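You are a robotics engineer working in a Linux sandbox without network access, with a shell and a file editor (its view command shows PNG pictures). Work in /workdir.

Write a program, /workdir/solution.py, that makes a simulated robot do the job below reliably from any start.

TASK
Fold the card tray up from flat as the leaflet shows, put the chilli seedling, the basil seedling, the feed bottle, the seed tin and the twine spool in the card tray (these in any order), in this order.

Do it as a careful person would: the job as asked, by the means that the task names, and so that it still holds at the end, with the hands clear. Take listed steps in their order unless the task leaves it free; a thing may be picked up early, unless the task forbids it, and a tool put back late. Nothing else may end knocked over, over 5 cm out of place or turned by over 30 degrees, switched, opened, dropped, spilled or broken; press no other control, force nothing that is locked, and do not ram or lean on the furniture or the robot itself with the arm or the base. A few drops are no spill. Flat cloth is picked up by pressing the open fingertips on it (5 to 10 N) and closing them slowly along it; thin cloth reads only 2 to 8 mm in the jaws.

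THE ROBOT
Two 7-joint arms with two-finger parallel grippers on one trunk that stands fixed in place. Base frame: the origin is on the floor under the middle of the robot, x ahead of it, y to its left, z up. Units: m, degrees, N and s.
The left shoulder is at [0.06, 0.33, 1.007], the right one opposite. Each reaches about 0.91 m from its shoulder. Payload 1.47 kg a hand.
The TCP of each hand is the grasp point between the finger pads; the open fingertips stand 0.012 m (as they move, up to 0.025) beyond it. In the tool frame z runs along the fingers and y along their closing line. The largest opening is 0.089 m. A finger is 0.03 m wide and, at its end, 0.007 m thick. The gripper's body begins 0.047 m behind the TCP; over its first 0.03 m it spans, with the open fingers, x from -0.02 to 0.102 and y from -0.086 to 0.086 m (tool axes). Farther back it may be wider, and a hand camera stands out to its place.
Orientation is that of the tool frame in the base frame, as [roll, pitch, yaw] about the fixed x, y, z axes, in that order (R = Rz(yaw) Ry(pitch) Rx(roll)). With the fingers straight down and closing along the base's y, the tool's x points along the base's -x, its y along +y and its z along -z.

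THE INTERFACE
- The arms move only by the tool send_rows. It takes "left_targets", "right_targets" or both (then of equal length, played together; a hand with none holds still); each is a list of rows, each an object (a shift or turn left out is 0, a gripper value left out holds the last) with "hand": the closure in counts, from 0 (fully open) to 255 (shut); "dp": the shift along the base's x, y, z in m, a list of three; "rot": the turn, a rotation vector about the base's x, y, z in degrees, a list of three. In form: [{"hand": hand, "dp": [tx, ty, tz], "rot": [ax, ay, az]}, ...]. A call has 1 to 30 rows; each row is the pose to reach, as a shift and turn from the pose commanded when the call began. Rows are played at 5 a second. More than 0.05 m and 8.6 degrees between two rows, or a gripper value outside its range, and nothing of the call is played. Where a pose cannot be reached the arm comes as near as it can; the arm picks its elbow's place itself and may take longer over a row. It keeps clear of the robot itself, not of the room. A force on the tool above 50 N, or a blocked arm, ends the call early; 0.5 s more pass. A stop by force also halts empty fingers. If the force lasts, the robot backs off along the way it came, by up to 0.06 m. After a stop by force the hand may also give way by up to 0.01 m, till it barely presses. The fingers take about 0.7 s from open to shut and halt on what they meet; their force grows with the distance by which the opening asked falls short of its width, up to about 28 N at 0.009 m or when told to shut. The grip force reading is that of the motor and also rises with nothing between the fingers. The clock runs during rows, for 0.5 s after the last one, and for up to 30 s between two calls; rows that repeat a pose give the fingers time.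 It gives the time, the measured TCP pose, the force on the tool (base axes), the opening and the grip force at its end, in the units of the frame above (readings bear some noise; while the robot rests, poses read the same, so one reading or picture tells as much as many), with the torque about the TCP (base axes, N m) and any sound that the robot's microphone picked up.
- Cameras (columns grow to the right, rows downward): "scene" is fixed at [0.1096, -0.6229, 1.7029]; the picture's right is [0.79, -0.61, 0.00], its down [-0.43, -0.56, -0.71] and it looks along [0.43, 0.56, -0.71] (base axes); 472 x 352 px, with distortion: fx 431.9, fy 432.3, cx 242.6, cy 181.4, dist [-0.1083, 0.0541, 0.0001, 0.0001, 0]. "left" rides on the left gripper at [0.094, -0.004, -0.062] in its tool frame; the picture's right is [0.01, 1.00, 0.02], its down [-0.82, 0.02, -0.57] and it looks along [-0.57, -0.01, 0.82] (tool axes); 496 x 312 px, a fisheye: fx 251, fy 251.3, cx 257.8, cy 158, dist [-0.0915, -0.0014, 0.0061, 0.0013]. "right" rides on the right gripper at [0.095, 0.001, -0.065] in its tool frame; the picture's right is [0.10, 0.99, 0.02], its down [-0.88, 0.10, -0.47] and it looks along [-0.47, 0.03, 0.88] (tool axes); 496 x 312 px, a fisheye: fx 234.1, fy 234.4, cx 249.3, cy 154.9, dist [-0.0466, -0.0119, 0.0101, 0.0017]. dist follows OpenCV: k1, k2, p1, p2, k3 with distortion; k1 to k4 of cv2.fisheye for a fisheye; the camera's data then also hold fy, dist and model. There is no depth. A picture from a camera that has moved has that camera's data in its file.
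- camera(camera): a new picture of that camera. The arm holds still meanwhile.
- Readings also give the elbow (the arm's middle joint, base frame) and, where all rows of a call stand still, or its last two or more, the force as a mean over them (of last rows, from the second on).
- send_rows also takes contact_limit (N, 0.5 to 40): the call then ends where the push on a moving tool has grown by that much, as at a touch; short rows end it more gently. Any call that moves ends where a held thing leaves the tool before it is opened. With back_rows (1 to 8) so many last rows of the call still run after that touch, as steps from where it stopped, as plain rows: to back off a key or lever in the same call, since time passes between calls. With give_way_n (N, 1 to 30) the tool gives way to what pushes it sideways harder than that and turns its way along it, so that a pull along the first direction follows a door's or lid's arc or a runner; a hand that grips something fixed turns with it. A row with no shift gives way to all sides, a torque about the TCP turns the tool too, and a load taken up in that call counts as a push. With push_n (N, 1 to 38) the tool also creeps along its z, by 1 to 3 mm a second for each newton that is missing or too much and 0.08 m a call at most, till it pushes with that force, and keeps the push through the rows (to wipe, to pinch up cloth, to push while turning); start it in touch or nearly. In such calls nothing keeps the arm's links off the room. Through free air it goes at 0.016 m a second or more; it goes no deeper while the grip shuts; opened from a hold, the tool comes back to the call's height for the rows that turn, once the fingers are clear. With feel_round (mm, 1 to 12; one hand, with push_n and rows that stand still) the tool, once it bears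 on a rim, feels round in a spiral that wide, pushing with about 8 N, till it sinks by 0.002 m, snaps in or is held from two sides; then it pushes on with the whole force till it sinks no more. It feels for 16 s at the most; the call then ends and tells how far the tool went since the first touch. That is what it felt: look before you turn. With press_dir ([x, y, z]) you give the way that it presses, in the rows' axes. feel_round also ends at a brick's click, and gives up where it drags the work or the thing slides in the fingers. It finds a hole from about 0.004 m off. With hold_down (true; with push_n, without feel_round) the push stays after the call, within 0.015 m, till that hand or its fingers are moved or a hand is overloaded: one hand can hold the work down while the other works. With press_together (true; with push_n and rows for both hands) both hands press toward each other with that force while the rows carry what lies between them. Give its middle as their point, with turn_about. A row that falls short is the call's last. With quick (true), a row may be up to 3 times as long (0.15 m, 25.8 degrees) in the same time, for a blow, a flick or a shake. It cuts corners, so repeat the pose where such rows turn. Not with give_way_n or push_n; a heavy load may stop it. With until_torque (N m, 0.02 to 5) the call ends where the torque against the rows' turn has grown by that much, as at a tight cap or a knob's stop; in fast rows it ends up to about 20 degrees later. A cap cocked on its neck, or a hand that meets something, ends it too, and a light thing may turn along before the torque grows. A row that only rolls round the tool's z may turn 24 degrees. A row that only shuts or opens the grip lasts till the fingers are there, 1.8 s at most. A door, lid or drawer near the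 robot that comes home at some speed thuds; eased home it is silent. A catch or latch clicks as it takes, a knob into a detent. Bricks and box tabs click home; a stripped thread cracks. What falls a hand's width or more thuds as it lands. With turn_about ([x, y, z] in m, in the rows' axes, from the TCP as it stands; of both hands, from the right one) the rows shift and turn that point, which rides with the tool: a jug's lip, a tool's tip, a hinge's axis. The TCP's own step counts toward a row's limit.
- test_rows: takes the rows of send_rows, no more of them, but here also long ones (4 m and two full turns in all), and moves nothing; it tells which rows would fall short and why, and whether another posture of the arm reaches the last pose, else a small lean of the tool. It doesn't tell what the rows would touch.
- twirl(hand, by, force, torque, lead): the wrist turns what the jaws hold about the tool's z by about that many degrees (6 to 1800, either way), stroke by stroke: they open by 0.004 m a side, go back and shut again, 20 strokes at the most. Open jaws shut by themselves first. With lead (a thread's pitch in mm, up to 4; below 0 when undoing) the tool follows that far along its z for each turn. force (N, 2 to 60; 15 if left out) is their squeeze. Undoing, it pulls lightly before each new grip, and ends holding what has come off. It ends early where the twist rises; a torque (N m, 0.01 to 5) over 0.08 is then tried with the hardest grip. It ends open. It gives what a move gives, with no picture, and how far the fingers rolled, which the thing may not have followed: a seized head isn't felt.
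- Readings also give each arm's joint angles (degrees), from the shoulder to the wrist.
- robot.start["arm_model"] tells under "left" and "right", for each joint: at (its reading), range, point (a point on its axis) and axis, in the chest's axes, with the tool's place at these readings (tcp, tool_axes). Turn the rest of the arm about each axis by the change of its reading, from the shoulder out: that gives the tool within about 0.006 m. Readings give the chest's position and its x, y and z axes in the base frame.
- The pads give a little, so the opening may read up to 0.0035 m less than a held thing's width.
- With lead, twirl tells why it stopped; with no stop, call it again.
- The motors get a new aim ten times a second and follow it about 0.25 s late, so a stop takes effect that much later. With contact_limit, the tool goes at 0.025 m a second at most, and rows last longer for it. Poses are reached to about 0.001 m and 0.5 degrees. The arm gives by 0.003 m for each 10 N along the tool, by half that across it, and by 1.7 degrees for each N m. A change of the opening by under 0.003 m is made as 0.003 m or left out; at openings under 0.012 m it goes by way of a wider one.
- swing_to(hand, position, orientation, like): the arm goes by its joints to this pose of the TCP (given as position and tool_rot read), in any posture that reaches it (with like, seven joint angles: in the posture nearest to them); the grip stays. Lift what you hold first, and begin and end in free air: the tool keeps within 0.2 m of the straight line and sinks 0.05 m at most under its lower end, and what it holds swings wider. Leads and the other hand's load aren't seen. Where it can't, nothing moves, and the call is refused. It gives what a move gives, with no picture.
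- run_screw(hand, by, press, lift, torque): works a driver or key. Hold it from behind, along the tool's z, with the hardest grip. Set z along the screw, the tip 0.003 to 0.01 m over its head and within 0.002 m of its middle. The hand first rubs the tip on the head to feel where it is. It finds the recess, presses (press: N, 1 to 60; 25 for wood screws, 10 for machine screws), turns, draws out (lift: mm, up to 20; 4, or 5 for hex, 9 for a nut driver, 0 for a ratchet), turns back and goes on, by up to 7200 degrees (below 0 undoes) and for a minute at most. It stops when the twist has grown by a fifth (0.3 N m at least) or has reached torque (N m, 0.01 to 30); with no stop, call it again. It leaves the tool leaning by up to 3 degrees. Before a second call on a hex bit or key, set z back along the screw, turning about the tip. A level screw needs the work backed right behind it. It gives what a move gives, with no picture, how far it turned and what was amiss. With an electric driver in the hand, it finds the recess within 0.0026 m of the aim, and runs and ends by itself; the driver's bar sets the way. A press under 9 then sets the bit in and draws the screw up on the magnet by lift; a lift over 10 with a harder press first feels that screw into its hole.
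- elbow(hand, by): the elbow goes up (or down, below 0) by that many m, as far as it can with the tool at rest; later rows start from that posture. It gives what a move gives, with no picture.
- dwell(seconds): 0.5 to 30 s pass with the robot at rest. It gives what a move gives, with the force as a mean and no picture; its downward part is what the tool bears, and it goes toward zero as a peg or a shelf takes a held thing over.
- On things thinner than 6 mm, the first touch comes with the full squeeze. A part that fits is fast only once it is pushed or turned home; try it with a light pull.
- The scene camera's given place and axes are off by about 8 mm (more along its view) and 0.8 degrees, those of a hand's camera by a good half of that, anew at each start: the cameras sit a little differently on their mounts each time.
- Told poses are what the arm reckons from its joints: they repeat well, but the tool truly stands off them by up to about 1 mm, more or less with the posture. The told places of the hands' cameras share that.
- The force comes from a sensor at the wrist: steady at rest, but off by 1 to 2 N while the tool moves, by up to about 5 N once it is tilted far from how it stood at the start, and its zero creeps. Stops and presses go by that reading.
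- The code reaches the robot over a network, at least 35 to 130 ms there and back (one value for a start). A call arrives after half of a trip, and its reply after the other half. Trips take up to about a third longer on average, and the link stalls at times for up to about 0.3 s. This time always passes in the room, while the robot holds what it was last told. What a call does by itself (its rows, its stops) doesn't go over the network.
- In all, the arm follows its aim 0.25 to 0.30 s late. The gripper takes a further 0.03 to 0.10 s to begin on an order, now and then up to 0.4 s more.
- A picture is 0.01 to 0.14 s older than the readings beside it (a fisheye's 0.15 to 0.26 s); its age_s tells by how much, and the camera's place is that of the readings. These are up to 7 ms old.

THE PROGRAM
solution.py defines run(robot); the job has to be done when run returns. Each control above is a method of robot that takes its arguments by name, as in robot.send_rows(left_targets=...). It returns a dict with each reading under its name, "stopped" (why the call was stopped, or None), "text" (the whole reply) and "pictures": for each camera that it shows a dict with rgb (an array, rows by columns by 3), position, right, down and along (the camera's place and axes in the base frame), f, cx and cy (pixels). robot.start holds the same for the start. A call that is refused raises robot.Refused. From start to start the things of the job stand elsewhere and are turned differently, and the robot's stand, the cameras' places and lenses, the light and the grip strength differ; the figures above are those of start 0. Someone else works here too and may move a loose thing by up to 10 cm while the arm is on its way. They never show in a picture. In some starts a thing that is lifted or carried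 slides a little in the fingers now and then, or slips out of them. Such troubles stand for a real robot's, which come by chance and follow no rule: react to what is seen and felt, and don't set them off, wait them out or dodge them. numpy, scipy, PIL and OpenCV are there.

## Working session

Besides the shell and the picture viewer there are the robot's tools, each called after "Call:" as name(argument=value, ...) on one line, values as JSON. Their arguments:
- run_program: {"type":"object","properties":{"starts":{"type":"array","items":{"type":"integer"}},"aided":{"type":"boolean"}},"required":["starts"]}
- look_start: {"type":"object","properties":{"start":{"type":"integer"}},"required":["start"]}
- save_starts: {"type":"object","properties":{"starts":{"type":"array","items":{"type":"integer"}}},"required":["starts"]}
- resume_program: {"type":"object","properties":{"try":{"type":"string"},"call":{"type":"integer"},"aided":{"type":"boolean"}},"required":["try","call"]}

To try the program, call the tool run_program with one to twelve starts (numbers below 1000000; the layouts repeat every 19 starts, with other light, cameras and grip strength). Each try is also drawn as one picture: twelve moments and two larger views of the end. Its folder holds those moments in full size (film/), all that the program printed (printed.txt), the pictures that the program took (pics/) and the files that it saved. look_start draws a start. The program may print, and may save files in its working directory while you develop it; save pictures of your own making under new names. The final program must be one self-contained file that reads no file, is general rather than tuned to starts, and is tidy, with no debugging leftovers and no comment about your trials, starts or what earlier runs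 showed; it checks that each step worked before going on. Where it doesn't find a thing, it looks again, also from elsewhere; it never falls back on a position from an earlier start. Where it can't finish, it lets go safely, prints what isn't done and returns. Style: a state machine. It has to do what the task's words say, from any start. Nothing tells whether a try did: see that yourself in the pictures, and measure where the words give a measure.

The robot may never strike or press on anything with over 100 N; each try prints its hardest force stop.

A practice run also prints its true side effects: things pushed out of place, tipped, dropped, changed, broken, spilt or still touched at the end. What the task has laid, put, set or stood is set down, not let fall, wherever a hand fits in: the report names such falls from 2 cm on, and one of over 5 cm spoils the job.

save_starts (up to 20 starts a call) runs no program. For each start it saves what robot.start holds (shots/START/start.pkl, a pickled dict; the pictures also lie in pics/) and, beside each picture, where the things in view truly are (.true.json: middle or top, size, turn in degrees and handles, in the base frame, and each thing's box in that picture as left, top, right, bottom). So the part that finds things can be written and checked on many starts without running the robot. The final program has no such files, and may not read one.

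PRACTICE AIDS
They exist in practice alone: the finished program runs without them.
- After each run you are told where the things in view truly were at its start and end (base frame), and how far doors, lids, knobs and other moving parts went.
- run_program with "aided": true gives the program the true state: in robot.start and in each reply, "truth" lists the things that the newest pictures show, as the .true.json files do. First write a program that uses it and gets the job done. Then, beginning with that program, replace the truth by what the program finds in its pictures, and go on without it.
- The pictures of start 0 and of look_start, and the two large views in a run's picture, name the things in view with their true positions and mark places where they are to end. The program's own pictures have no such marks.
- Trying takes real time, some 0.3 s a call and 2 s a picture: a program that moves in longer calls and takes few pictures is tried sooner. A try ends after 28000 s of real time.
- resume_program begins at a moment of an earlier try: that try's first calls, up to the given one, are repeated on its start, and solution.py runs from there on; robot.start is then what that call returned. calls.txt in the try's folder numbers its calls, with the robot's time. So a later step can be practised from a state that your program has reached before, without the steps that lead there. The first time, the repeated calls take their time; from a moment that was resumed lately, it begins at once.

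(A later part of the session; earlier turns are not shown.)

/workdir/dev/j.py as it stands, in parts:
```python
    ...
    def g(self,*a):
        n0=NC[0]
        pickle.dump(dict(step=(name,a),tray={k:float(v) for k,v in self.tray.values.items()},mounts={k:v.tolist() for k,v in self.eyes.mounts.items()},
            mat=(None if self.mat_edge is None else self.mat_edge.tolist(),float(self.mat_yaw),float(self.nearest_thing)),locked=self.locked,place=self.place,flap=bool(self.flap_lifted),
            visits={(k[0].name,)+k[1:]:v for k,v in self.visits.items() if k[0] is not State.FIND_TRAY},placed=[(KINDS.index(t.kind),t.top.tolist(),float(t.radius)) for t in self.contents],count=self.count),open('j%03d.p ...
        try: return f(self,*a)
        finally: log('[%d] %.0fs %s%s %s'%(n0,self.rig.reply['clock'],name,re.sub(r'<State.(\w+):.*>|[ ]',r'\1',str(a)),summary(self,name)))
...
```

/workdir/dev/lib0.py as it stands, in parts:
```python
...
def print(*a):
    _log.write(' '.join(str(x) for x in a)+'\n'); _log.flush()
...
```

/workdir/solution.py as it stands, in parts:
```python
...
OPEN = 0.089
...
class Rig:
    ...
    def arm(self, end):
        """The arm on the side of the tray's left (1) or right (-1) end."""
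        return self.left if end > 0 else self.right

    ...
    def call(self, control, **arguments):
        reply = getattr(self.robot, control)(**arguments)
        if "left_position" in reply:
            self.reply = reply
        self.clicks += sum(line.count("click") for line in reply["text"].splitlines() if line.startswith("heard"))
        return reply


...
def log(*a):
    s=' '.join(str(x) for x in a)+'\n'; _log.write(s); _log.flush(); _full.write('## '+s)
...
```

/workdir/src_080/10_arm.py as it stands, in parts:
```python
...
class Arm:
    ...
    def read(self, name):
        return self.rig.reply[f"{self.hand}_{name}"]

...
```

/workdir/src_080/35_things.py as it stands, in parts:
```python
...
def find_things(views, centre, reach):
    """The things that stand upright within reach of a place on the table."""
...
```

```bash
cd /workdir; cat runs/080_start39913/printed.txt | tail -5; ls runs/080_start39913 | grep -v pkl; for r in "364 413" "436 476" "506 556"; do dev/fl 080_start39913 $r 's/q\[[^]]*\] //; s/\| .*tNone//; s/right //; s/t=[0-9.]* //' | cut -c1-130; echo; done
```

```text
calls.txt
film
film.png
full.txt
log.txt
pics
printed.txt
solution.py
364 p[ 0.3996 -0.1478  0.8467] F[0.2, 0.0, -0.3] w0.0552 g0.1  
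365 dwell p[ 0.3996 -0.1478  0.8467] F[0.2, 0.1, -0.2] w0.0552 g0.0  
367 p[ 0.3996 -0.1479  0.7609] F[0.1, 0.0, -0.2] w0.0552 g0.0  
368 p[ 0.3999 -0.1475  0.7607] F[0.1, 0.0, -0.1] w0.0451 g0.1  
369 p[ 0.3999 -0.1478  0.7611] F[0.1, -0.1, -0.2] w0.04 g0.1  
370 dwell p[ 0.3999 -0.1478  0.7611] F[0.1, -0.2, -0.3] w0.04 g0.0  
371 dwell p[ 0.3999 -0.1478  0.7611] F[0.2, 0.0, -0.5] w0.04 g0.1  
372 p[ 0.3999 -0.1477  0.7615] F[0.2, 0.1, -0.3] w0.0439 g0.1  
373 p[ 0.3999 -0.1478  0.7609] F[0.1, 0.0, -0.4] w0.0379 g0.0  
374 dwell p[ 0.3999 -0.1478  0.7609] F[0.0, 0.0, -0.3] w0.0379 g0.0  
375 dwell p[ 0.3999 -0.1478  0.7609] F[0.2, 0.0, -0.5] w0.0379 g0.2  
376 dwell p[ 0.3999 -0.1478  0.7609] F[0.2, 0.1, -0.6] w0.0379 g0.1  
377 p[ 0.3999 -0.1478  0.7613] F[0.2, -0.1, -0.3] w0.042 g0.1  
378 p[ 0.3999 -0.1479  0.7608] F[0.2, 0.1, -0.3] w0.0372 g0.1  
379 dwell p[ 0.3999 -0.1479  0.7608] F[0.2, 0.0, -0.5] w0.0372 g0.1  
380 dwell p[ 0.3999 -0.1479  0.7608] F[0.0, -0.2, -0.4] w0.0372 g0.1  
381 dwell p[ 0.3999 -0.1479  0.7608] F[0.2, 0.0, -0.5] w0.0372 g0.1  
382 p[ 0.3999 -0.1478  0.7612] F[0.1, -0.1, -0.4] w0.0413 g0.2  
383 p[ 0.3999 -0.1479  0.7606] F[0.0, -0.1, -0.5] w0.0352 g0.1  
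384 dwell p[ 0.3999 -0.1479  0.7606] F[0.2, 0.0, -0.3] w0.0352 g0.0  
385 dwell p[ 0.3999 -0.1479  0.7606] F[0.0, 0.0, -0.4] w0.0352 g0.0  
386 p[ 0.3999 -0.1478  0.761 ] F[0.0, -0.1, -0.4] w0.0391 g0.0  
387 p[ 0.4001 -0.148   0.7619] F[0.0, -0.2, -0.3] w0.0343 g0.0  
388 dwell p[ 0.4001 -0.148   0.7618] F[0.2, -0.1, -0.4] w0.0343 g0.1  
389 dwell p[ 0.4001 -0.148   0.7619] F[0.1, 0.1, -0.3] w0.0343 g0.1  
390 dwell p[ 0.4001 -0.148   0.7619] F[0.2, -0.1, -0.5] w0.0343 g0.1  
391 p[ 0.3999 -0.1477  0.7608] F[0.1, -0.3, -0.4] w0.0384 g0.2  
392 p[ 0.3999 -0.1479  0.7613] F[0.1, -0.2, -0.2] w0.0329 g1.5  
393 dwell p[ 0.3998 -0.148   0.7613] F[0.2, -0.2, -0.4] w0.0329 g0.9  
394 dwell p[ 0.3998 -0.1479  0.7613] F[0.1, -0.1, -0.3] w0.0329 g0.5  
395 dwell p[ 0.3998 -0.1479  0.7613] F[0.0, -0.2, -0.2] w0.0329 g0.7  
396 dwell p[ 0.3999 -0.1479  0.7613] F[0.0, 0.0, -0.4] w0.0329 g1.0  
397 p[ 0.3999 -0.1479  0.7615] F[0.2, -0.2, -0.3] w0.0355 g0.1  
398 p[ 0.4    -0.1479  0.761 ] F[0.0, -0.3, 1.0] w0.0307 g2.4  ['stopped in row 1 (right hand): the held thing left the tool
399 dwell p[ 0.4    -0.1479  0.761 ] F[0.2, -0.1, -0.2] w0.0307 g1.7  
400 p[ 0.4    -0.1478  0.7805] F[0.4, 0.1, -0.7] w0.0307 g1.8  
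401 dwell p[ 0.3999 -0.148   0.7803] F[0.1, -0.1, -0.7] w0.0307 g1.5  
402 p[ 0.3997 -0.1483  0.8609] F[0.0, -0.1, -0.7] w0.0307 g1.4  
403 dwell p[ 0.3997 -0.1484  0.8605] F[0.0, 0.0, -0.8] w0.0307 g1.6  
404 left p[0.4206 0.4159 0.9976] F[1.1, -0.8, 0.9] w0.0888 g0.0  
405 p[0.4559 0.1854 0.8607] F[0.1, -0.1, -0.5] w0.0307 g1.9  
406 dwell p[0.4561 0.1851 0.8608] F[0.3, 0.1, -0.1] w0.0307 g1.8  
407 dwell p[0.4561 0.1851 0.8608] F[0.3, 0.2, -0.4] w0.0307 g1.6  
409 p[0.4561 0.1851 0.7808] F[0.1, 0.3, -0.5] w0.0307 g1.7  
410 dwell p[0.4559 0.1851 0.7808] F[0.2, 0.3, -0.2] w0.0307 g1.3  
411 p[0.4559 0.1853 0.7549] F[0.3, 0.3, -0.2] w0.0307 g1.7  ["stopped in row 15 (right hand): touch
412 dwell p[0.4561 0.1854 0.7554] F[0.4, 0.1, -0.4] w0.0307 g1.3  
413 p[0.4559 0.1851 0.7559] F[0.6, 0.2, 0.1] w0.0464 g0.0  

436 p[ 0.3625 -0.0679  0.8458] F[0.4, 0.3, 0.1] w0.0536 g0.1  
437 dwell p[ 0.3625 -0.0679  0.8459] F[0.5, 0.2, 0.2] w0.0536 g0.1  
439 p[ 0.3624 -0.0681  0.7606] F[0.2, 0.3, 0.0] w0.0536 g0.0  
440 p[ 0.3625 -0.0683  0.7602] F[0.4, 0.4, 0.0] w0.0456 g0.1  
441 p[ 0.3627 -0.0684  0.7606] F[0.5, 0.3, 0.0] w0.0404 g0.0  
442 dwell p[ 0.3627 -0.0684  0.7606] F[0.4, 0.3, 0.0] w0.0404 g0.1  
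443 dwell p[ 0.3627 -0.0684  0.7607] F[0.5, 0.3, 0.1] w0.0404 g0.0  
444 p[ 0.3626 -0.0684  0.7609] F[0.4, 0.5, 0.1] w0.0437 g0.1  
445 p[ 0.3627 -0.0684  0.7605] F[0.3, 0.3, 0.0] w0.0384 g0.1  
446 dwell p[ 0.3627 -0.0684  0.7605] F[0.3, 0.4, -0.1] w0.0384 g0.1  
447 dwell p[ 0.3627 -0.0684  0.7605] F[0.6, 0.2, 0.0] w0.0384 g0.1  
448 dwell p[ 0.3627 -0.0684  0.7604] F[0.3, 0.4, 0.0] w0.0384 g0.1  
449 p[ 0.3626 -0.0684  0.7609] F[0.3, 0.3, 0.0] w0.0424 g0.1  
450 p[ 0.3627 -0.0684  0.7603] F[0.5, 0.6, -0.1] w0.0364 g0.2  
451 dwell p[ 0.3627 -0.0684  0.7602] F[0.3, 0.4, 0.0] w0.0364 g0.1  
452 dwell p[ 0.3627 -0.0684  0.7602] F[0.3, 0.6, 0.1] w0.0364 g0.0  
453 p[ 0.3626 -0.0686  0.7609] F[0.4, 0.5, -0.1] w0.0415 g0.0  
454 p[ 0.3626 -0.0686  0.7603] F[0.2, 0.4, 0.1] w0.0355 g0.0  
455 dwell p[ 0.3626 -0.0686  0.7603] F[0.2, 0.4, 0.1] w0.0355 g0.0  
456 dwell p[ 0.3626 -0.0686  0.7603] F[0.3, 0.3, 0.0] w0.0355 g0.1  
457 p[ 0.3625 -0.0687  0.7609] F[0.1, 0.3, -0.2] w0.0396 g0.1  
458 p[ 0.3619 -0.0678  0.7603] F[0.3, 0.3, 0.2] w0.0336 g0.4  
459 dwell p[ 0.362  -0.0678  0.7603] F[0.2, 0.2, 0.3] w0.034 g0.2  
460 dwell p[ 0.362  -0.0678  0.7603] F[0.0, 0.3, 0.2] w0.0336 g0.4  
461 dwell p[ 0.362  -0.0678  0.7603] F[0.2, 0.5, 0.3] w0.034 g0.4  
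462 dwell p[ 0.362  -0.0678  0.7603] F[0.2, 0.2, 0.2] w0.034 g0.7  
463 dwell p[ 0.362  -0.0678  0.7603] F[0.3, 0.2, 0.2] w0.034 g0.8  
464 dwell p[ 0.362  -0.0678  0.7603] F[0.3, 0.3, 0.4] w0.034 g0.1  
465 p[ 0.3619 -0.068   0.7607] F[0.1, 0.2, 0.1] w0.0376 g0.0  
466 p[ 0.3621 -0.068   0.761 ] F[0.1, 0.1, 0.0] w0.0319 g2.3  
467 dwell p[ 0.3622 -0.0679  0.761 ] F[0.2, 0.2, -0.1] w0.0319 g2.2  
468 p[ 0.3621 -0.068   0.7612] F[0.1, 0.2, 0.1] w0.0355 g0.1  
469 p[ 0.362  -0.068   0.7612] F[0.0, -0.1, 0.9] w0.0268 g17.6  
470 dwell p[ 0.362  -0.0681  0.7614] F[-0.1, 0.1, 0.3] w0.0316 g7.3  
471 p[ 0.3618 -0.068   0.7705] F[0.4, 0.5, -0.4] w0.0312 g1.1  ['stopped in row 3 (right hand): the held thing left the tool
472 dwell p[ 0.3617 -0.068   0.7704] F[0.2, 0.5, -0.4] w0.0312 g0.7  
473 dwell p[ 0.3618 -0.068   0.7704] F[0.1, 0.3, -0.3] w0.0312 g0.9  
474 dwell p[ 0.3618 -0.068   0.7704] F[0.2, 0.3, -0.5] w0.0312 g1.0  
475 p[ 0.3621 -0.068   0.7806] F[0.5, 0.4, -0.4] w0.0312 g0.9  
476 dwell p[ 0.3623 -0.0681  0.7805] F[0.3, 0.3, -0.3] w0.0312 g0.5  

506 p[ 0.3615 -0.0669  0.8455] F[0.4, 0.3, 0.2] w0.0536 g0.2  
507 dwell p[ 0.3617 -0.0669  0.8459] F[0.4, 0.3, 0.1] w0.0536 g0.0  
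509 p[ 0.3626 -0.0666  0.7637] F[0.6, -0.1, 0.5] w0.0536 g0.1  
510 p[ 0.3627 -0.0668  0.7629] F[0.3, 0.6, 0.1] w0.0456 g0.1  
511 p[ 0.3628 -0.0666  0.7633] F[0.5, 0.3, 0.1] w0.0396 g0.1  
512 dwell p[ 0.3629 -0.0666  0.7633] F[0.6, 0.5, 0.0] w0.0396 g0.1  
513 dwell p[ 0.3629 -0.0666  0.7633] F[0.5, 0.6, 0.1] w0.0396 g0.0  
514 p[ 0.3618 -0.0662  0.7639] F[0.4, 0.4, -0.1] w0.0437 g0.1  
515 p[ 0.3628 -0.0668  0.7633] F[0.2, 0.4, 0.1] w0.0389 g0.0  
516 dwell p[ 0.3628 -0.0668  0.7633] F[0.3, 0.5, 0.0] w0.0389 g0.0  
517 dwell p[ 0.3628 -0.0667  0.7633] F[0.4, 0.5, 0.0] w0.0389 g0.1  
518 p[ 0.3618 -0.066   0.7638] F[0.6, 0.4, 0.0] w0.0428 g0.0  
519 p[ 0.3627 -0.0667  0.7631] F[0.4, 0.5, 0.3] w0.0367 g0.0  
520 dwell p[ 0.3627 -0.0667  0.7631] F[0.6, 0.5, 0.0] w0.0367 g0.0  
521 dwell p[ 0.3627 -0.0667  0.7631] F[0.6, 0.4, 0.2] w0.0367 g0.0  
522 p[ 0.3626 -0.0667  0.7634] F[0.5, 0.5, 0.2] w0.0408 g0.0  
523 p[ 0.3627 -0.0667  0.763 ] F[0.3, 0.4, 0.3] w0.0355 g0.1  
524 dwell p[ 0.3627 -0.0667  0.763 ] F[0.3, 0.6, 0.2] w0.0355 g0.0  
525 dwell p[ 0.3627 -0.0667  0.763 ] F[0.4, 0.5, 0.3] w0.0355 g0.0  
526 p[ 0.3625 -0.0666  0.7633] F[0.6, 0.5, 0.0] w0.0396 g0.0  
527 p[ 0.3627 -0.0668  0.7628] F[0.5, 0.4, 0.2] w0.0336 g0.0  
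528 dwell p[ 0.3627 -0.0668  0.7628] F[0.5, 0.5, 0.1] w0.0336 g0.0  
529 dwell p[ 0.3627 -0.0668  0.7628] F[0.4, 0.5, 0.2] w0.0336 g0.1  
530 p[ 0.3625 -0.0669  0.7632] F[0.5, 0.4, 0.1] w0.0376 g0.0  
531 p[ 0.3626 -0.0669  0.7629] F[0.3, 0.4, 0.1] w0.0329 g0.1  
532 dwell p[ 0.3626 -0.0669  0.7629] F[0.5, 0.6, 0.2] w0.0329 g0.0  
533 dwell p[ 0.3626 -0.0669  0.7629] F[0.5, 0.4, 0.0] w0.0329 g0.0  
534 p[ 0.3625 -0.0669  0.7632] F[0.5, 0.5, 0.2] w0.0367 g0.0  
535 p[ 0.3626 -0.0669  0.7629] F[0.5, 0.5, 0.3] w0.0312 g1.0  
536 dwell p[ 0.3626 -0.0669  0.7629] F[0.4, 0.4, 0.5] w0.0312 g1.2  
537 p[ 0.3625 -0.0671  0.7631] F[0.3, 0.5, 0.1] w0.034 g0.1  
538 p[ 0.3628 -0.067   0.7635] F[0.4, 0.3, 0.1] w0.0264 g19.7  
539 dwell p[ 0.3628 -0.067   0.7636] F[0.4, 0.4, 0.1] w0.0293 g1.7  
540 p[ 0.3626 -0.0673  0.7671] F[0.5, 0.3, -0.3] w0.0293 g1.5  ['stopped in row 1 (right hand): the held thing left the tool
541 dwell p[ 0.3625 -0.0675  0.7668] F[0.5, 0.5, -0.5] w0.0293 g1.7  
542 p[ 0.3624 -0.0678  0.7838] F[0.4, 0.5, -0.4] w0.0293 g2.4  
543 dwell p[ 0.3625 -0.0678  0.7834] F[0.3, 0.5, -0.3] w0.0293 g2.1  
544 p[ 0.3621 -0.0679  0.861 ] F[0.5, 0.4, -0.3] w0.0293 g1.4  
545 dwell p[ 0.3621 -0.0678  0.8611] F[0.4, 0.4, -0.2] w0.0293 g2.2  
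546 left p[0.421  0.4156 0.998 ] F[0.6, -0.6, 1.4] w0.0888 g0.0  
547 p[0.3825 0.1856 0.8612] F[0.3, 0.6, -0.5] w0.0293 g1.7  
548 dwell p[0.3828 0.1854 0.8608] F[0.6, 0.4, -0.1] w0.0293 g1.5  
549 dwell p[0.3829 0.1854 0.8608] F[0.5, 0.5, -0.1] w0.0293 g1.5  
551 p[0.383  0.1852 0.7803] F[0.2, 0.5, -0.1] w0.0293 g1.7  
552 dwell p[0.383  0.1853 0.7806] F[0.2, 0.7, -0.1] w0.0293 g2.0  
553 p[0.3829 0.1856 0.7574] F[0.6, 0.6, 0.1] w0.0293 g2.3  ["stopped in row 14 (right hand): touch
554 dwell p[0.3827 0.1858 0.7579] F[0.5, 0.5, 0.0] w0.0293 g1.9  
555 p[0.3826 0.1856 0.7583] F[0.4, 0.5, 0.4] w0.046 g0.0  
556 p[0.3827 0.185  0.8589] F[0.7, 0.5, -0.1] w0.046 g0.0  
```

```bash
cd /workdir; cat > dev/gp.py <<'E'
import sys,re,glob
n=0
for d in sorted(sum([glob.glob('runs/%s_*'%a) for a in sys.argv[2:]],[])):
    try: L=open(d+'/full.txt').read().split('\n')
    except: continue
    rows=[]
    for l in L:
        m=re.match(r'(\d+) (send_rows|dwell) right t=(\S+) p\[(.*?)\] F(\[.*?\]) w(\S+) g(\S+)',l)
        if m: rows.append((int(m[1]),m[2],float(m[3]),float(m[6]),float(m[7]),'left the tool' in l,float(m[4].split()[2])))
        m=re.match(r'## \[(\d+)\] \d+s pick\S* *(\w*)',l)
        if m and m[2]=='seedling':
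            r=[x for x in rows if x[0]>int(m[1])]; n+=1
            i=next((k for k,x in enumerate(r) if x[4]>0.6 and x[3]>0.02),None)
            if i is not None and max(x[4] for x in r[i:])>float(sys.argv[1]):
                print(d[5:],r[i][0],' '.join(('%.1f/%.1f' if x[1]=='send_rows' else '(%.1f/%.1f)')%(x[3]*1e3,x[4])+'!'*x[5] for x in r[i:i+13]))
print(n)
E
python3 dev/gp.py 4 '0[4-8]?'
```

```text
053_start193 424 34.9/1.9 32.4/3.8 (32.4/4.6) 32.4/3.5 32.4/4.3
053_start193 497 34.9/1.9 32.4/4.8 (32.4/5.0) 32.4/3.8 32.4/4.3
053_start194 555 38.0/0.9 34.5/2.4 32.5/5.3 (32.5/5.3) 32.5/4.6 32.5/4.8
053_start195 434 34.0/2.6 32.0/4.7! 31.2/2.2 29.2/4.7 (29.2/4.5) 29.2/4.9 29.2/4.8
053_start195 473 35.6/3.1! 35.2/4.3! (34.4/1.7) 32.8/3.9 (32.8/3.2) 32.8/3.5 32.8/3.6
053_start203 479 34.3/0.8 30.8/2.7 29.3/4.2 (29.3/4.1) 29.3/4.2 29.3/3.8
053_start203 518 30.4/2.3 29.3/3.9 (29.3/4.4) 29.3/3.9 29.3/4.1
057_start152010 482 30.7/1.2 (30.7/1.4) (30.7/1.0) (30.7/1.2) 28.4/3.6 (28.4/3.8) (28.4/3.4) (28.4/3.7) 28.4/4.1 (28.4/3.7) (28.4/4.1) (28.4/3.5) 28.4/4.3
057_start19000 634 36.3/4.7! (34.0/1.4) (34.0/1.9) (34.0/1.5) 34.0/1.5 (34.0/1.6) (34.0/2.2) (34.0/2.4) 34.0/1.8 (34.0/2.0) (34.0/1.6) (34.0/1.8)
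061_start494010 564 30.4/8.4 (30.4/12.5) 34.3/0.1 29.7/2.3 (29.7/2.4) 29.7/2.2 (29.7/2.5) 29.7/1.9 (29.7/2.0)
061_start513011 577 (32.8/0.9) (32.8/1.0) (32.8/0.9) 35.5/0.0 30.8/4.2 (30.4/1.8) 30.4/2.2 (30.4/2.2) 30.4/1.8 (30.4/2.1)
062_start589013 467 (34.3/0.8) (34.3/0.7) (34.3/0.8) (34.3/0.1) (34.3/0.4) 37.1/0.0 28.7/16.3 (32.9/0.8) (32.9/0.6) (32.9/0.3) (32.9/0.8) (32.9/1.1) 32.9/0.5!
062_start703008 550 33.8/0.7 (33.8/0.1) (33.8/0.5) (33.8/0.5) (33.8/0.4) (33.8/0.2) (33.8/0.9) 38.0/0.0 32.7/1.4 (32.7/1.9) 35.7/0.1 31.5/2.8 (31.2/1.5)
069_start190 772 36.7/1.1 (36.7/0.6) (36.7/0.2) (36.7/0.1) (36.7/0.7) (36.7/0.1) (36.7/0.5) 41.0/0.0 34.3/14.2 (36.3/0.9) (35.9/0.7) (35.9/1.1) 39.4/0.0
071_start205 373 (33.2/0.7) (33.2/0.2) 37.2/0.0 31.6/0.5 (40.8/0.1) (31.2/1.3) (31.2/2.0) 34.0/0.0 29.6/4.3 (29.6/3.1) 29.6/3.2 (29.6/3.2) 29.6/3.1
071_start206 363 (32.9/0.9) (32.9/1.0) 35.5/0.1 28.9/20.8 (31.1/1.4) 31.1/0.3! (31.1/1.0) 31.1/1.1 (31.1/0.8) (31.1/1.1) 31.1/1.3 (31.1/1.2)
071_start207 439 31.6/20.3 (31.2/18.0) 37.2/0.0 32.4/1.8 (32.4/1.5) 32.4/1.7 (32.4/2.2) 32.4/1.6 (32.4/1.6)
072_start798002 397 34.4/1.3 (34.4/0.9) (34.4/0.9) 37.2/0.1 32.5/8.6 (32.9/1.5) 32.9/1.0! (32.9/0.9) (32.9/0.8) 32.9/0.7 (32.9/1.0) 32.9/1.0 (32.9/1.6)
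072_start836004 369 (38.9/1.2) (38.9/0.2) (38.9/0.5) (38.9/0.5) 41.6/0.1 35.6/9.2 (36.7/1.0) 36.7/0.9! (36.7/0.7) (36.7/0.9) (36.7/0.6) (36.7/1.2) 36.7/0.1
073_start15200 440 37.7/0.7 (37.7/0.8) (37.7/0.6) (37.7/0.4) (37.7/0.3) (37.7/0.1) (37.7/0.3) 41.5/0.0 36.0/1.2 (36.0/0.9) (36.0/0.5) (36.0/1.0) 38.9/0.1
073_start22804 372 (38.0/1.0) (38.0/0.9) (38.0/0.2) (38.0/0.8) (38.0/0.9) 42.2/0.1 35.3/16.1 (37.2/0.4) (37.2/0.6) (37.2/0.9) (37.2/0.8) (37.2/0.0) (37.2/0.4)
073_start3813 462 (34.4/1.2) (34.4/0.4) (34.4/0.7) (34.4/0.4) (34.4/0.3) 37.2/0.1 32.8/1.7 (32.8/6.8) 32.3/1.3! (32.3/1.5) 32.3/1.0 (32.3/1.1) 32.3/1.2
080_start30408 446 34.0/0.7 (34.0/0.1) (34.0/0.8) (34.0/0.0) (34.0/0.3) (34.0/0.3) (34.0/0.4) 38.1/0.1 31.1/16.7 (32.9/0.7) (32.9/0.8) (32.9/0.3) (32.9/0.8)
080_start34210 461 28.9/15.2 (33.1/0.2) (33.1/0.6) (33.1/0.5) (33.1/0.5) (33.1/0.3) (33.1/0.4) 36.9/0.0 31.5/1.6 (31.5/0.8) (31.5/1.0) 34.6/0.0 29.6/1.9
080_start39913 462 (34.0/0.7) (34.0/0.8) (34.0/0.1) 37.6/0.0 31.9/2.3 (31.9/2.2) 35.5/0.1 26.8/17.6 (31.6/7.3) 31.2/1.1! (31.2/0.7) (31.2/0.9) (31.2/1.0)
080_start39913 535 31.2/1.0 (31.2/1.2) 34.0/0.1 26.4/19.7 (29.3/1.7) 29.3/1.5! (29.3/1.7) 29.3/2.4 (29.3/2.1) 29.3/1.4 (29.3/2.2)
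226
```

```bash
cd /workdir; grep -l -i "broken" runs/*/printed.txt 2>/dev/null | head; grep -n "def close_on" -A22 runs/053_start193/solution.py; grep -n "def close_on" -A22 runs/057_start19000/solution.py; dev/sv 080_start39913 434; sed -i 's/^SAVED=(434/SAVED=(439/' dev/saved.py; cat > dev/x8.py <<'E'
def trial(j):
    g=j.rig; arm=g.right; out=[]
    g.call('camera',camera='right'); log(TR.get('chilli seedling'))
    def rd(): return '%.2f:%.1f/%.1f%s'%(g.reply['clock']%100,arm.read('width')*1e3,arm.read('finger_force'),'!'*('left the tool' in g.reply['text']))
    def go(w,n=1):
        g.call('send_rows',right_targets=[{'hand':round(255*(1-w/OPEN))}]*n); return rd()
    def dw():
        g.call('dwell',seconds=0.5); return '('+rd()+')'
    for w in (0.034,0.033,0.032,0.031):
        for k in range(10):
            log(w,go(w+0.0056),go(w),dw(),dw())
        g.call('camera',camera='right'); log(TR.get('chilli seedling'))
    r=g.robot.test_rows(right_targets=[{'dp':[0,0,0.001]}]); log({k:v for k,v in r.items() if k not in('pictures','truth')})
    r=g.robot.camera(camera='right'); log({k:v for k,v in r.items() if k not in('pictures','truth')})
E
dev/mk dev/saved.py dev/x8.py dev/j.py
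```

```text
('pick', (1,))
```

Call:
resume_program(try="080_start39913", call=439, aided=true)

```text
start 39913: the program ran to its end; ended at 1068 s after 167 calls; force stops 0; side effects: order chilli is still touched; picture: runs/081_start39913/film.png
truly, at the start (base frame, m): card tray middle [0.363, 0.24, 0.74], turned -113.0 degrees; chilli seedling middle [0.363, -0.068, 0.783], turned 40.0 degrees; card tray inside top [0.367, 0.238, 0.742], turned -113.0 degrees; basil seedling middle [0.4, -0.149, 0.783], turned 53.0 degrees; feed bottle middle [0.537, -0.066, 0.785], turned -114.0 degrees; seed tin middle [0.442, -0.083, 0.767], turned 41.0 degrees; twine spool middle [0.495, -0.152, 0.77], turned -29.0 degrees; card tray back wall middle [0.454, 0.202, 0.74], turned to 0.0 degrees (shut 90.0, open 0.0); card tray left back ear middle [0.507, 0.334, 0.74], turned to 0.0 degrees (shut 90.0, open 0.0); card tray left outer wall middle [0.418, 0.372, 0.74], turned to 0.0 degrees (shut 90.0, open 0.0); card tray left wall top middle [0.43, 0.401, 0.74], turned to 0.0 degrees (shut 90.0, open 0.0); leaflet middle [0.735, 0.202, 0.871], turned -84.0 degrees; card tray left inner wall middle [0.442, 0.429, 0.74], turned to 0.0 degrees (shut 90.0, open 0.0); card tray right back ear middle [0.398, 0.071, 0.74], turned to 0.0 degrees (shut 90.0, open 0.0); card tray front wall middle [0.273, 0.277, 0.74], turned to 0.0 degrees (shut 90.0, open 0.0); parts board middle [0.448, -0.109, 0.743], turned -88.0 degrees
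truly, at the end (base frame, m): card tray middle [0.42, 0.13, 0.74], turned -91.0 degrees; chilli seedling middle [0.364, -0.068, 0.783], turned 39.0 degrees; card tray inside top [0.424, 0.13, 0.742], turned -91.0 degrees; basil seedling middle [0.457, 0.185, 0.778], turned 145.0 degrees; feed bottle middle [0.537, -0.066, 0.785], turned -114.0 degrees; seed tin middle [0.442, -0.082, 0.767], turned 41.0 degrees; twine spool middle [0.495, -0.152, 0.77], turned -30.0 degrees; card tray right front ear middle [0.38, 0.019, 0.767], turned to 89.6 degrees (shut 90.0, open 0.0); card tray right outer wall middle [0.419, 0.015, 0.768], turned to 89.5 degrees (shut 90.0, open 0.0); card tray right wall top middle [0.419, 0.019, 0.796], turned to 87.3 degrees (shut 90.0, open 0.0); parts board middle [0.448, -0.109, 0.743], turned -88.0 degrees; card tray right inner wall middle [0.419, 0.023, 0.769], turned to 91.9 degrees (shut 90.0, open 0.0); card tray right back ear middle [0.458, 0.018, 0.767], turned to 89.6 degrees (shut 90.0, open 0.0); card tray front wall middle [0.35, 0.131, 0.768], turned to 89.4 degrees (shut 90.0, open 0.0); card tray back wall middle [0.49, 0.129, 0.768], turned to 89.4 degrees (shut 90.0, open 0.0); card tray left wall top middle [0.421, 0.242, 0.796], turned to 89.2 degrees (shut 90.0, open 0.0)
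truly, parts that move: card tray back wall turns from 90 (shut) to 0 (open) degrees: 0 at the start, 0 to 159.5 on the way, 89.4 at the end; card tray left back ear turns from 90 (shut) to 0 (open) degrees: 0 at the start, -73.8 to 172 on the way, 89.6 at the end; card tray left outer wall turns from 90 (shut) to 0 (open) degrees: 0 at the start, 0 to 89.8 on the way, 89.5 at the end; card tray left wall top turns from 90 (shut) to 0 (open) degrees: 0 at the start, 0 to 98.6 on the way, 89.2 at the end; card tray left inner wall turns from 90 (shut) to 0 (open) degrees: 0 at the start, -3.8 to 108.6 on the way, 90.1 at the end; card tray right back ear turns from 90 (shut) to 0 (open) degrees: 0 at the start, -73.8 to 168 on the way, 89.6 at the end; card tray front wall turns from 90 (shut) to 0 (open) degrees: 0 at the start, 0 to 160.3 on the way, 89.4 at the end; card tray left front ear turns from 90 (shut) to 0 (open) degrees: 0 at the start, -76.4 to 172 on the way, 89.6 at the end
```

```bash
cd /workdir; grep -v "^  \[" runs/081_start39913/log.txt | cut -c1-330
```

```text
{'name': 'chilli seedling', 'centre': [0.363, -0.068, 0.783], 'size': [0.035, 0.036, 0.072], 'yaw': 40.0, 'tilt': 0, 'foot_top_z': [0.747, 0.82]}
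0.034 89.30:39.6/0.1 90.40:33.6/1.0 (91.50:33.6/0.3) (92.60:34.0/0.4)
0.034 93.70:39.6/0.0 94.70:34.0/0.1 (95.80:34.0/0.9) (96.90:34.0/0.2)
0.034 98.00:38.9/0.0 99.00:34.0/0.5 (0.10:34.0/0.2) (1.20:34.0/0.5)
0.034 2.30:39.1/0.1 3.30:34.3/1.0 (4.40:34.3/1.0) (5.60:34.3/0.1)
0.034 6.60:39.1/0.1 7.70:33.6/1.1 (8.80:33.6/0.1) (9.90:33.6/0.7)
0.034 11.00:39.6/0.0 12.00:33.6/0.7 (13.10:33.6/0.5) (14.20:33.6/0.5)
0.034 15.30:39.6/0.1 16.40:34.0/1.2 (17.50:34.0/0.3) (18.60:34.0/0.6)
0.034 19.60:38.9/0.1 20.70:34.0/0.9 (21.80:34.0/0.5) (22.90:34.0/0.4)
0.034 24.00:39.1/0.0 25.00:34.3/0.3 (26.10:34.3/0.4) (27.20:34.3/0.9)
0.034 28.20:39.1/0.1 29.30:33.6/0.8 (30.40:33.6/0.4) (31.50:33.6/0.4)
{'name': 'chilli seedling', 'centre': [0.363, -0.069, 0.783], 'size': [0.035, 0.036, 0.072], 'yaw': 40.0, 'tilt': 0, 'foot_top_z': [0.747, 0.82]}
0.033 32.70:38.4/0.1 34.10:33.6/0.0! (35.20:33.6/0.9) (36.30:33.6/0.9)
0.033 37.40:38.9/0.0 38.50:33.1/0.5 (39.60:33.1/0.7) (40.70:33.1/1.0)
0.033 41.70:38.9/0.1 42.80:33.1/0.9 (43.90:33.1/0.6) (45.00:33.1/0.7)
0.033 46.00:38.4/0.0 47.60:33.6/0.1! (48.70:33.6/0.5) (49.80:33.6/1.0)
0.033 50.90:38.9/0.0 51.90:33.1/0.6 (53.00:33.1/0.8) (54.10:33.1/1.2)
0.033 55.20:38.9/0.0 56.20:33.1/0.7 (57.30:33.1/0.1) (58.40:33.1/0.2)
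0.033 59.50:37.9/0.0 61.00:33.1/0.0! (62.10:33.6/0.7) (63.10:33.6/0.9)
0.033 64.20:38.4/0.0 65.70:33.1/0.1! (66.80:33.6/0.3) (67.90:33.6/0.3)
0.033 69.20:38.4/0.1 70.80:33.6/0.1! (71.90:33.6/0.3) (73.00:34.0/0.6)
0.033 74.00:38.9/0.1 75.10:33.1/0.6 (76.30:33.1/0.9) (77.40:33.1/1.2)
{'name': 'chilli seedling', 'centre': [0.363, -0.068, 0.783], 'size': [0.035, 0.036, 0.072], 'yaw': 39.0, 'tilt': 0, 'foot_top_z': [0.747, 0.82]}
0.032 78.50:37.9/0.0 79.60:32.4/0.7 (80.70:32.4/1.2) (81.80:32.4/0.3)
0.032 82.90:37.2/0.1 84.10:31.9/1.5 (85.20:31.9/1.9) (86.30:31.9/2.1)
0.032 87.40:37.6/0.1 88.40:32.4/1.5 (89.50:32.4/1.1) (90.60:32.4/1.1)
0.032 91.70:37.9/0.1 92.70:32.9/1.3 (93.80:32.9/0.8) (94.90:32.9/1.2)
0.032 96.00:37.6/0.2 97.20:31.9/1.9 (98.30:31.9/1.8) (99.40:31.9/1.8)
0.032 0.50:37.6/0.2 1.60:32.4/1.6 (2.60:32.4/1.8) (3.80:32.4/1.5)
0.032 4.80:37.9/0.1 5.90:30.4/19.4 (7.00:32.9/0.8) (8.10:32.9/1.3)
0.032 9.20:37.6/0.0 10.20:32.4/1.4 (11.30:32.4/1.2) (12.40:32.4/1.4)
0.032 13.50:37.2/0.0 15.00:32.9/1.3! (16.10:32.9/0.6) (17.20:32.9/0.8)
0.032 18.30:37.6/0.0 19.30:32.4/1.8 (20.50:32.4/1.3) (21.60:32.4/1.1)
{'name': 'chilli seedling', 'centre': [0.363, -0.068, 0.783], 'size': [0.035, 0.036, 0.072], 'yaw': 39.0, 'tilt': 0, 'foot_top_z': [0.747, 0.82]}
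0.031 22.80:37.2/0.1 23.80:30.7/2.7 (24.90:30.7/2.3) (26.00:30.7/2.5)
0.031 27.10:36.4/0.0 28.10:31.6/1.8 (29.20:31.6/2.4) (30.30:31.6/1.8)
0.031 31.40:36.4/0.1 32.90:32.4/3.9! (34.10:31.6/1.9) (35.20:31.6/2.0)
0.031 36.20:36.4/0.0 37.90:32.4/2.6! (39.00:31.6/2.2) (40.10:31.6/1.3)
0.031 41.20:36.4/0.0 42.50:31.2/2.1 (43.60:31.2/1.7) (44.70:31.2/2.0)
0.031 45.80:36.7/0.1 46.80:31.6/2.1 (48.00:31.6/1.8) (49.10:31.6/1.9)
0.031 50.10:36.4/0.0 51.40:31.2/1.5 (52.50:31.2/2.1) (53.60:31.2/1.1)
0.031 54.80:36.7/0.0 55.90:31.6/1.7 (57.00:31.6/1.7) (58.10:31.6/1.4)
0.031 59.10:36.4/0.0 60.70:31.6/0.4! (61.80:31.6/1.0) (62.90:31.6/1.0)
0.031 64.00:36.4/0.0 65.20:30.7/2.0 (66.30:30.7/1.3) (67.40:30.7/1.7)
{'name': 'chilli seedling', 'centre': [0.364, -0.068, 0.783], 'size': [0.035, 0.036, 0.072], 'yaw': 39.0, 'tilt': 0, 'foot_top_z': [0.747, 0.82]}
{'stopped': None, 'text': 'every row is in reach', 'every row is in reach': ''}
{'stopped': None, 'text': 'taken', 'taken': ''}
```

```bash
cd /workdir; cat > dev/x8.py <<'E'
def trial(j):
    g=j.rig; arm=g.right; out=[]
    def rd(): return '%.1f/%.1f%s'%(arm.read('width')*1e3,arm.read('finger_force'),'!'*('left the tool' in g.reply['text']))
    def go(w,n=1):
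        t=g.reply['clock']; g.call('send_rows',right_targets=[{'hand':round(255*(1-w/OPEN))}]*n); return rd()+'*'*(g.reply['clock']-t>1.25)
    def dw():
        g.call('dwell',seconds=0.5); return '('+rd()+')'
    for w,n in ((0.0325,40),(0.0315,40),(0.0305,30),(0.0295,20),(0.028,10)):
        out=[]
        for k in range(n):
            go(w+0.0056); a=go(w); out.append(a+(dw() if '*' in a or '!' in a or arm.read('finger_force')>4 else ''))
        log(w,*out)
        g.call('camera',camera='right'); log(TR.get('chilli seedling'))
E
dev/mk dev/saved.py dev/x8.py dev/j.py
```

```text
(no output)
```

Call:
resume_program(try="080_start39913", call=439, aided=true)

```text
start 39913: the program ran to its end; ended at 1271 s after 344 calls; force stops 0; side effects: order chilli broken; order chilli is still touched; picture: runs/082_start39913/film.png
truly, at the start (base frame, m): card tray middle [0.363, 0.24, 0.74], turned -113.0 degrees; chilli seedling middle [0.363, -0.068, 0.783], turned 40.0 degrees; card tray inside top [0.367, 0.238, 0.742], turned -113.0 degrees; basil seedling middle [0.4, -0.149, 0.783], turned 53.0 degrees; feed bottle middle [0.537, -0.066, 0.785], turned -114.0 degrees; seed tin middle [0.442, -0.083, 0.767], turned 41.0 degrees; twine spool middle [0.495, -0.152, 0.77], turned -29.0 degrees; card tray back wall middle [0.454, 0.202, 0.74], turned to 0.0 degrees (shut 90.0, open 0.0); card tray left back ear middle [0.507, 0.334, 0.74], turned to 0.0 degrees (shut 90.0, open 0.0); card tray left outer wall middle [0.418, 0.372, 0.74], turned to 0.0 degrees (shut 90.0, open 0.0); card tray left wall top middle [0.43, 0.401, 0.74], turned to 0.0 degrees (shut 90.0, open 0.0); leaflet middle [0.735, 0.202, 0.871], turned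 -84.0 degrees; card tray left inner wall middle [0.442, 0.429, 0.74], turned to 0.0 degrees (shut 90.0, open 0.0); card tray right back ear middle [0.398, 0.071, 0.74], turned to 0.0 degrees (shut 90.0, open 0.0); card tray front wall middle [0.273, 0.277, 0.74], turned to 0.0 degrees (shut 90.0, open 0.0); parts board middle [0.448, -0.109, 0.743], turned -88.0 degrees
truly, at the end (base frame, m): card tray middle [0.42, 0.13, 0.74], turned -91.0 degrees; chilli seedling middle [0.367, -0.068, 0.783], turned 39.0 degrees; card tray inside top [0.424, 0.13, 0.742], turned -91.0 degrees; basil seedling middle [0.457, 0.185, 0.778], turned 145.0 degrees; feed bottle middle [0.537, -0.066, 0.785], turned -114.0 degrees; seed tin middle [0.442, -0.082, 0.767], turned 41.0 degrees; twine spool middle [0.495, -0.152, 0.77], turned -30.0 degrees; card tray right outer wall middle [0.419, 0.015, 0.768], turned to 89.5 degrees (shut 90.0, open 0.0); card tray right wall top middle [0.419, 0.019, 0.796], turned to 87.3 degrees (shut 90.0, open 0.0); parts board middle [0.448, -0.109, 0.743], turned -88.0 degrees; card tray right inner wall middle [0.419, 0.023, 0.769], turned to 91.9 degrees (shut 90.0, open 0.0); card tray front wall middle [0.35, 0.131, 0.768], turned to 89.4 degrees (shut 90.0, open 0.0); card tray back wall middle [0.49, 0.129, 0.768], turned to 89.4 degrees (shut 90.0, open 0.0); card tray left wall top middle [0.421, 0.242, 0.796], turned to 89.2 degrees (shut 90.0, open 0.0); card tray left outer wall middle [0.421, 0.245, 0.768], turned to 89.5 degrees (shut 90.0, open 0.0); card tray left inner wall middle [0.421, 0.238, 0.769], turned to 90.1 degrees (shut 90.0, open 0.0)
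truly, parts that move: card tray back wall turns from 90 (shut) to 0 (open) degrees: 0 at the start, 0 to 89.4 on the way, 89.4 at the end; card tray left back ear turns from 90 (shut) to 0 (open) degrees: 0 at the start, 0 to 0 on the way, 0 at the end; card tray left outer wall turns from 90 (shut) to 0 (open) degrees: 0 at the start, 0 to 89.5 on the way, 89.5 at the end; card tray left wall top turns from 90 (shut) to 0 (open) degrees: 0 at the start, 0 to 89.2 on the way, 89.2 at the end; card tray left inner wall turns from 90 (shut) to 0 (open) degrees: 0 at the start, 0 to 90.1 on the way, 90.1 at the end; card tray right back ear turns from 90 (shut) to 0 (open) degrees: 0 at the start, 0 to 0 on the way, 0 at the end; card tray front wall turns from 90 (shut) to 0 (open) degrees: 0 at the start, 0 to 89.4 on the way, 89.4 at the end; card tray right outer wall turns from 90 (shut) to 0 (open) degrees: 89.5 at the start, 89.5 to 89.5 on the way, 89.5 at the end
```

```bash
cd /workdir; grep -v "^  \[" runs/082_start39913/log.txt
```

```text
0.0325 31.9/2.0 31.9/1.8*(31.9/1.6) 31.9/1.4*(31.9/1.7) 31.9/1.7*(31.9/1.2) 31.9/1.2 31.9/1.8 31.9/1.8 31.9/1.7*(31.9/1.7) 31.9/1.3*(31.9/1.7) 31.9/2.2 32.9/0.9!*(32.9/1.1) 31.9/1.7*(31.9/1.5) 32.9/0.4!*(32.9/1.2) 31.9/2.3 33.6/1.7!*(32.9/0.9) 32.9/0.9!*(32.9/1.1) 31.6/1.7*(31.6/1.5) 34.8/0.0!*(32.4/1.3) 32.9/1.4 30.0/19.5(33.1/0.7) 32.9/1.6 32.9/1.0!*(32.4/0.8) 32.9/1.1 32.9/1.5!*(32.4/1.4) 32.9/0.3!*(33.1/1.4) 32.4/1.4 32.9/0.9 32.9/1.1!*(32.9/1.2) 34.8/0.2!*(32.4/1.2) 32.9/0.5 32.9/0.1!*(32.9/0.5) 32.9/0.0!*(33.1/0.7) 32.4/1.1 32.9/0.6 34.8/0.1!*(32.4/1.1) 32.9/0.9 30.0/19.6(32.9/2.6) 32.9/1.2 32.9/0.2!*(33.1/0.9) 32.4/0.9
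{'name': 'chilli seedling', 'centre': [0.364, -0.069, 0.783], 'size': [0.035, 0.036, 0.072], 'yaw': 38.0, 'tilt': 0, 'foot_top_z': [0.747, 0.82]}
0.0315 31.6/2.4*(31.2/2.0) 31.9/1.5 31.2/3.3 31.9/2.6 31.2/2.5*(31.2/1.6) 31.9/1.4 31.2/1.8*(31.2/1.9) 31.9/1.5 31.2/2.4*(31.2/2.6) 31.6/1.7 31.2/1.5*(31.2/1.8) 31.6/1.8 31.2/1.9 31.9/2.0 31.2/1.6*(31.2/1.5) 31.6/1.5 31.6/2.9*(31.2/2.5) 31.6/2.3 31.2/2.1 31.6/1.4 31.2/2.0 31.6/1.0 31.2/1.7*(31.2/1.7) 31.9/1.1 31.6/3.3 31.9/0.8 31.6/1.6*(31.6/2.0) 31.9/2.0 31.6/1.8*(31.2/1.6) 31.9/1.9 31.6/2.1 31.9/1.1 31.2/1.5 31.9/1.7 31.2/1.8*(31.2/2.1) 31.6/1.7 31.6/2.8 31.9/1.5 31.2/1.9 31.9/1.6
{'name': 'chilli seedling', 'centre': [0.365, -0.069, 0.783], 'size': [0.035, 0.036, 0.072], 'yaw': 39.0, 'tilt': 0, 'foot_top_z': [0.747, 0.82]}
0.0305 30.4/2.4 31.2/1.9 30.7/2.2 30.4/3.0 31.2/1.8 30.4/3.1 31.2/1.9 31.2/2.1 27.6/19.5*(30.7/1.1) 31.2/3.3!*(30.7/1.4) 30.4/1.9 31.2/1.8 30.4/2.4 30.7/1.6 30.4/2.3 30.7/1.9 31.2/1.9!*(30.7/1.1) 30.4/1.9*(30.4/1.9) 30.7/2.1 30.4/2.1 30.7/1.1 30.4/1.4 30.7/1.6 30.4/1.6 30.7/1.2 30.4/1.5*(30.4/1.6) 31.2/1.4 30.7/2.1 28.8/22.0(30.7/1.1) 30.0/2.5*(30.0/1.7)
{'name': 'chilli seedling', 'centre': [0.366, -0.069, 0.783], 'size': [0.035, 0.036, 0.072], 'yaw': 38.0, 'tilt': 0, 'foot_top_z': [0.747, 0.82]}
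0.0295 31.6/0.0!*(29.3/2.1) 30.0/1.6 30.4/0.7!*(30.4/0.6) 30.0/1.5 29.5/0.7!*(29.5/0.6) 29.3/1.9 30.4/1.1!*(30.0/0.9) 28.8/2.0 28.8/1.9*(28.8/2.0) 30.0/0.9!*(30.0/0.5) 30.0/1.3!*(30.0/0.9) 30.0/1.1!*(30.0/0.7) 28.8/1.7 28.8/2.1 28.8/2.2*(28.8/1.9) 28.8/2.0*(28.8/2.1) 28.8/1.5*(28.8/1.9) 28.8/2.1*(28.8/2.1) 30.4/0.7!*(30.4/0.8) 30.0/1.1
{'name': 'chilli seedling', 'centre': [0.367, -0.068, 0.783], 'size': [0.035, 0.036, 0.072], 'yaw': 38.0, 'tilt': 0, 'foot_top_z': [0.747, 0.82]}
0.028 28.8/2.7 28.8/2.3 28.3/2.9 29.3/5.7!*(28.3/1.9) 29.3/3.2!*(28.8/2.1) 28.3/2.6 28.3/2.0*(28.3/2.4) 26.4/21.6(25.2/19.0) 28.3/2.1 27.1/11.2(28.3/2.8)
{'name': 'chilli seedling', 'centre': [0.367, -0.068, 0.783], 'size': [0.035, 0.036, 0.072], 'yaw': 39.0, 'tilt': 0, 'foot_top_z': [0.747, 0.82]}
```

```bash
cd /workdir; python3 - <<'E'
import re,glob,collections
for d in sorted(glob.glob('runs/07[23]_*')+glob.glob('runs/080_*')):
    L=open(d+'/full.txt').read().split('\n'); c=collections.Counter(); on=False; rows=[]; held=[]; lost=[]
    for i,l in enumerate(L):
        if 'find_things(0' in l: on=True
        m=re.match(r'(\d+) (send_rows|dwell) right t=(\S+) p\[(.*?)\] F(\[.*?\]) w(\S+) g(\S+)',l)
        if m and on:
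            rows.append((int(m[1]),m[2],float(m[6]),float(m[7])))
            if 0.0425<float(m[6])<0.06: c[float(m[7])]+=1
        m=re.match(r'## \[(\d+)\] \d+s put',l)
        if m:
            g=[r[3] for r in rows if r[0]>int(m[1]) and r[2]<0.041]
            if g and sum(g)/len(g)<3.5: held.append('%.1f'%(sum(g)/len(g)))
        if 'not in the jaws' in l:
            lost.append(' '.join('%.1f'%r[3] for r in rows[-9:] if r[2]<0.041))
    print(d[5:],sorted(c.items()),held,lost)
E
```

```text
072_start760000 [(0.0, 16), (0.1, 12), (0.2, 5)] ['1.6', '1.5'] []
072_start779001 [(0.0, 15), (0.1, 16), (0.2, 4)] ['1.7', '1.8'] []
072_start798002 [(0.0, 20), (0.1, 15), (0.2, 1)] ['1.3', '1.8'] []
072_start817003 [(0.0, 18), (0.1, 14), (0.2, 3)] ['0.8', '1.5'] []
072_start836004 [(0.0, 19), (0.1, 15), (0.2, 1)] ['0.6', '1.4'] []
072_start855005 [(0.0, 18), (0.1, 16), (0.2, 2)] ['2.1', '1.9'] []
072_start874006 [(0.0, 18), (0.1, 16), (0.2, 1)] ['0.9', '1.7'] []
072_start893007 [(0.0, 19), (0.1, 13), (0.2, 4)] ['1.1', '0.9'] []
072_start912008 [(0.0, 16), (0.1, 14), (0.2, 6)] ['1.0', '1.2'] []
072_start931009 [(0.0, 13), (0.1, 20), (0.2, 2)] ['0.8', '1.1'] []
072_start950010 [(0.0, 17), (0.1, 16), (0.2, 3)] ['0.5', '0.7'] []
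072_start969011 [(0.0, 20), (0.1, 14), (0.2, 3), (0.3, 1)] ['0.8', '1.0'] []
073_start11417 [(0.0, 19), (0.1, 24), (0.2, 2)] ['1.5', '1.3', '0.1'] ['18.2 17.7 18.1 0.0 0.2 0.0 0.1']
073_start13318 [(0.0, 18), (0.1, 17), (0.2, 1)] ['0.7', '1.2'] []
073_start15200 [(0.0, 21), (0.1, 15), (0.2, 3), (0.3, 1)] ['1.9', '2.1'] []
073_start17101 [] [] []
073_start19002 [(0.0, 19), (0.1, 22), (0.2, 2)] ['1.5', '1.5'] ['0.0 0.1 0.0 0.1 0.0 0.0 0.1']
073_start1912 [(0.0, 17), (0.1, 17), (0.2, 1)] ['1.7', '1.8'] []
073_start20903 [(0.0, 15), (0.1, 14), (0.2, 3)] ['0.6', '1.1'] []
073_start22804 [(0.0, 34), (0.1, 24), (0.2, 2)] ['0.8', '1.7'] ['0.1 0.2 0.2 0.0 0.0 0.0 0.1', '4.5 4.6 4.7 0.0 0.1 0.1 0.1']
073_start3813 [(0.0, 20), (0.1, 17), (0.2, 5)] ['2.0', '1.2'] ['6.8 6.5 6.3 0.1 0.1 0.1 0.1']
073_start5714 [(0.0, 22), (0.1, 18), (0.2, 3)] ['1.2', '1.2'] ['1.8 1.8 1.7 1.8 0.0 0.0 0.0']
073_start7615 [(0.0, 14), (0.1, 18), (0.2, 3)] ['1.5', '1.6'] []
073_start9516 [(0.0, 20), (0.1, 14), (0.2, 3)] ['1.5', '2.0'] []
080_start24705 [(0.0, 15), (0.1, 16), (0.2, 2)] ['0.9', '1.7'] []
080_start26606 [(0.0, 20), (0.1, 15)] ['1.2', '1.9'] []
080_start28507 [(0.0, 21), (0.1, 12), (0.2, 2)] ['0.9', '1.1'] []
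080_start30408 [(0.0, 22), (0.1, 22), (0.2, 3)] ['1.1', '2.2'] ['0.0 0.1 0.0 0.1 0.1 0.1 0.1']
080_start32309 [(0.0, 19), (0.1, 17), (0.2, 1)] ['1.4', '1.1'] []
080_start34210 [(0.0, 18), (0.1, 16), (0.2, 4)] ['2.1', '2.3'] []
080_start36111 [(0.0, 20), (0.1, 13), (0.2, 1)] ['1.5', '0.9'] []
080_start38012 [(0.0, 20), (0.1, 26)] ['1.5', '1.3', '3.4'] ['0.1 0.1 0.1 0.2 0.0 0.0 0.1']
080_start39913 [(0.0, 24), (0.1, 21), (0.2, 3)] ['1.6', '1.8'] ['0.9 0.5 0.4 0.1 0.5 0.7 0.2']
080_start41814 [(0.0, 27), (0.1, 24), (0.2, 1)] ['0.8', '1.0'] ['0.6 0.4 0.1 0.3 0.9 0.6 0.4']
080_start43715 [(0.0, 16), (0.1, 15), (0.2, 4)] ['1.4', '1.7'] []
080_start45616 [(0.0, 12), (0.1, 18), (0.2, 5), (0.3, 1)] ['1.9', '2.3'] []
```

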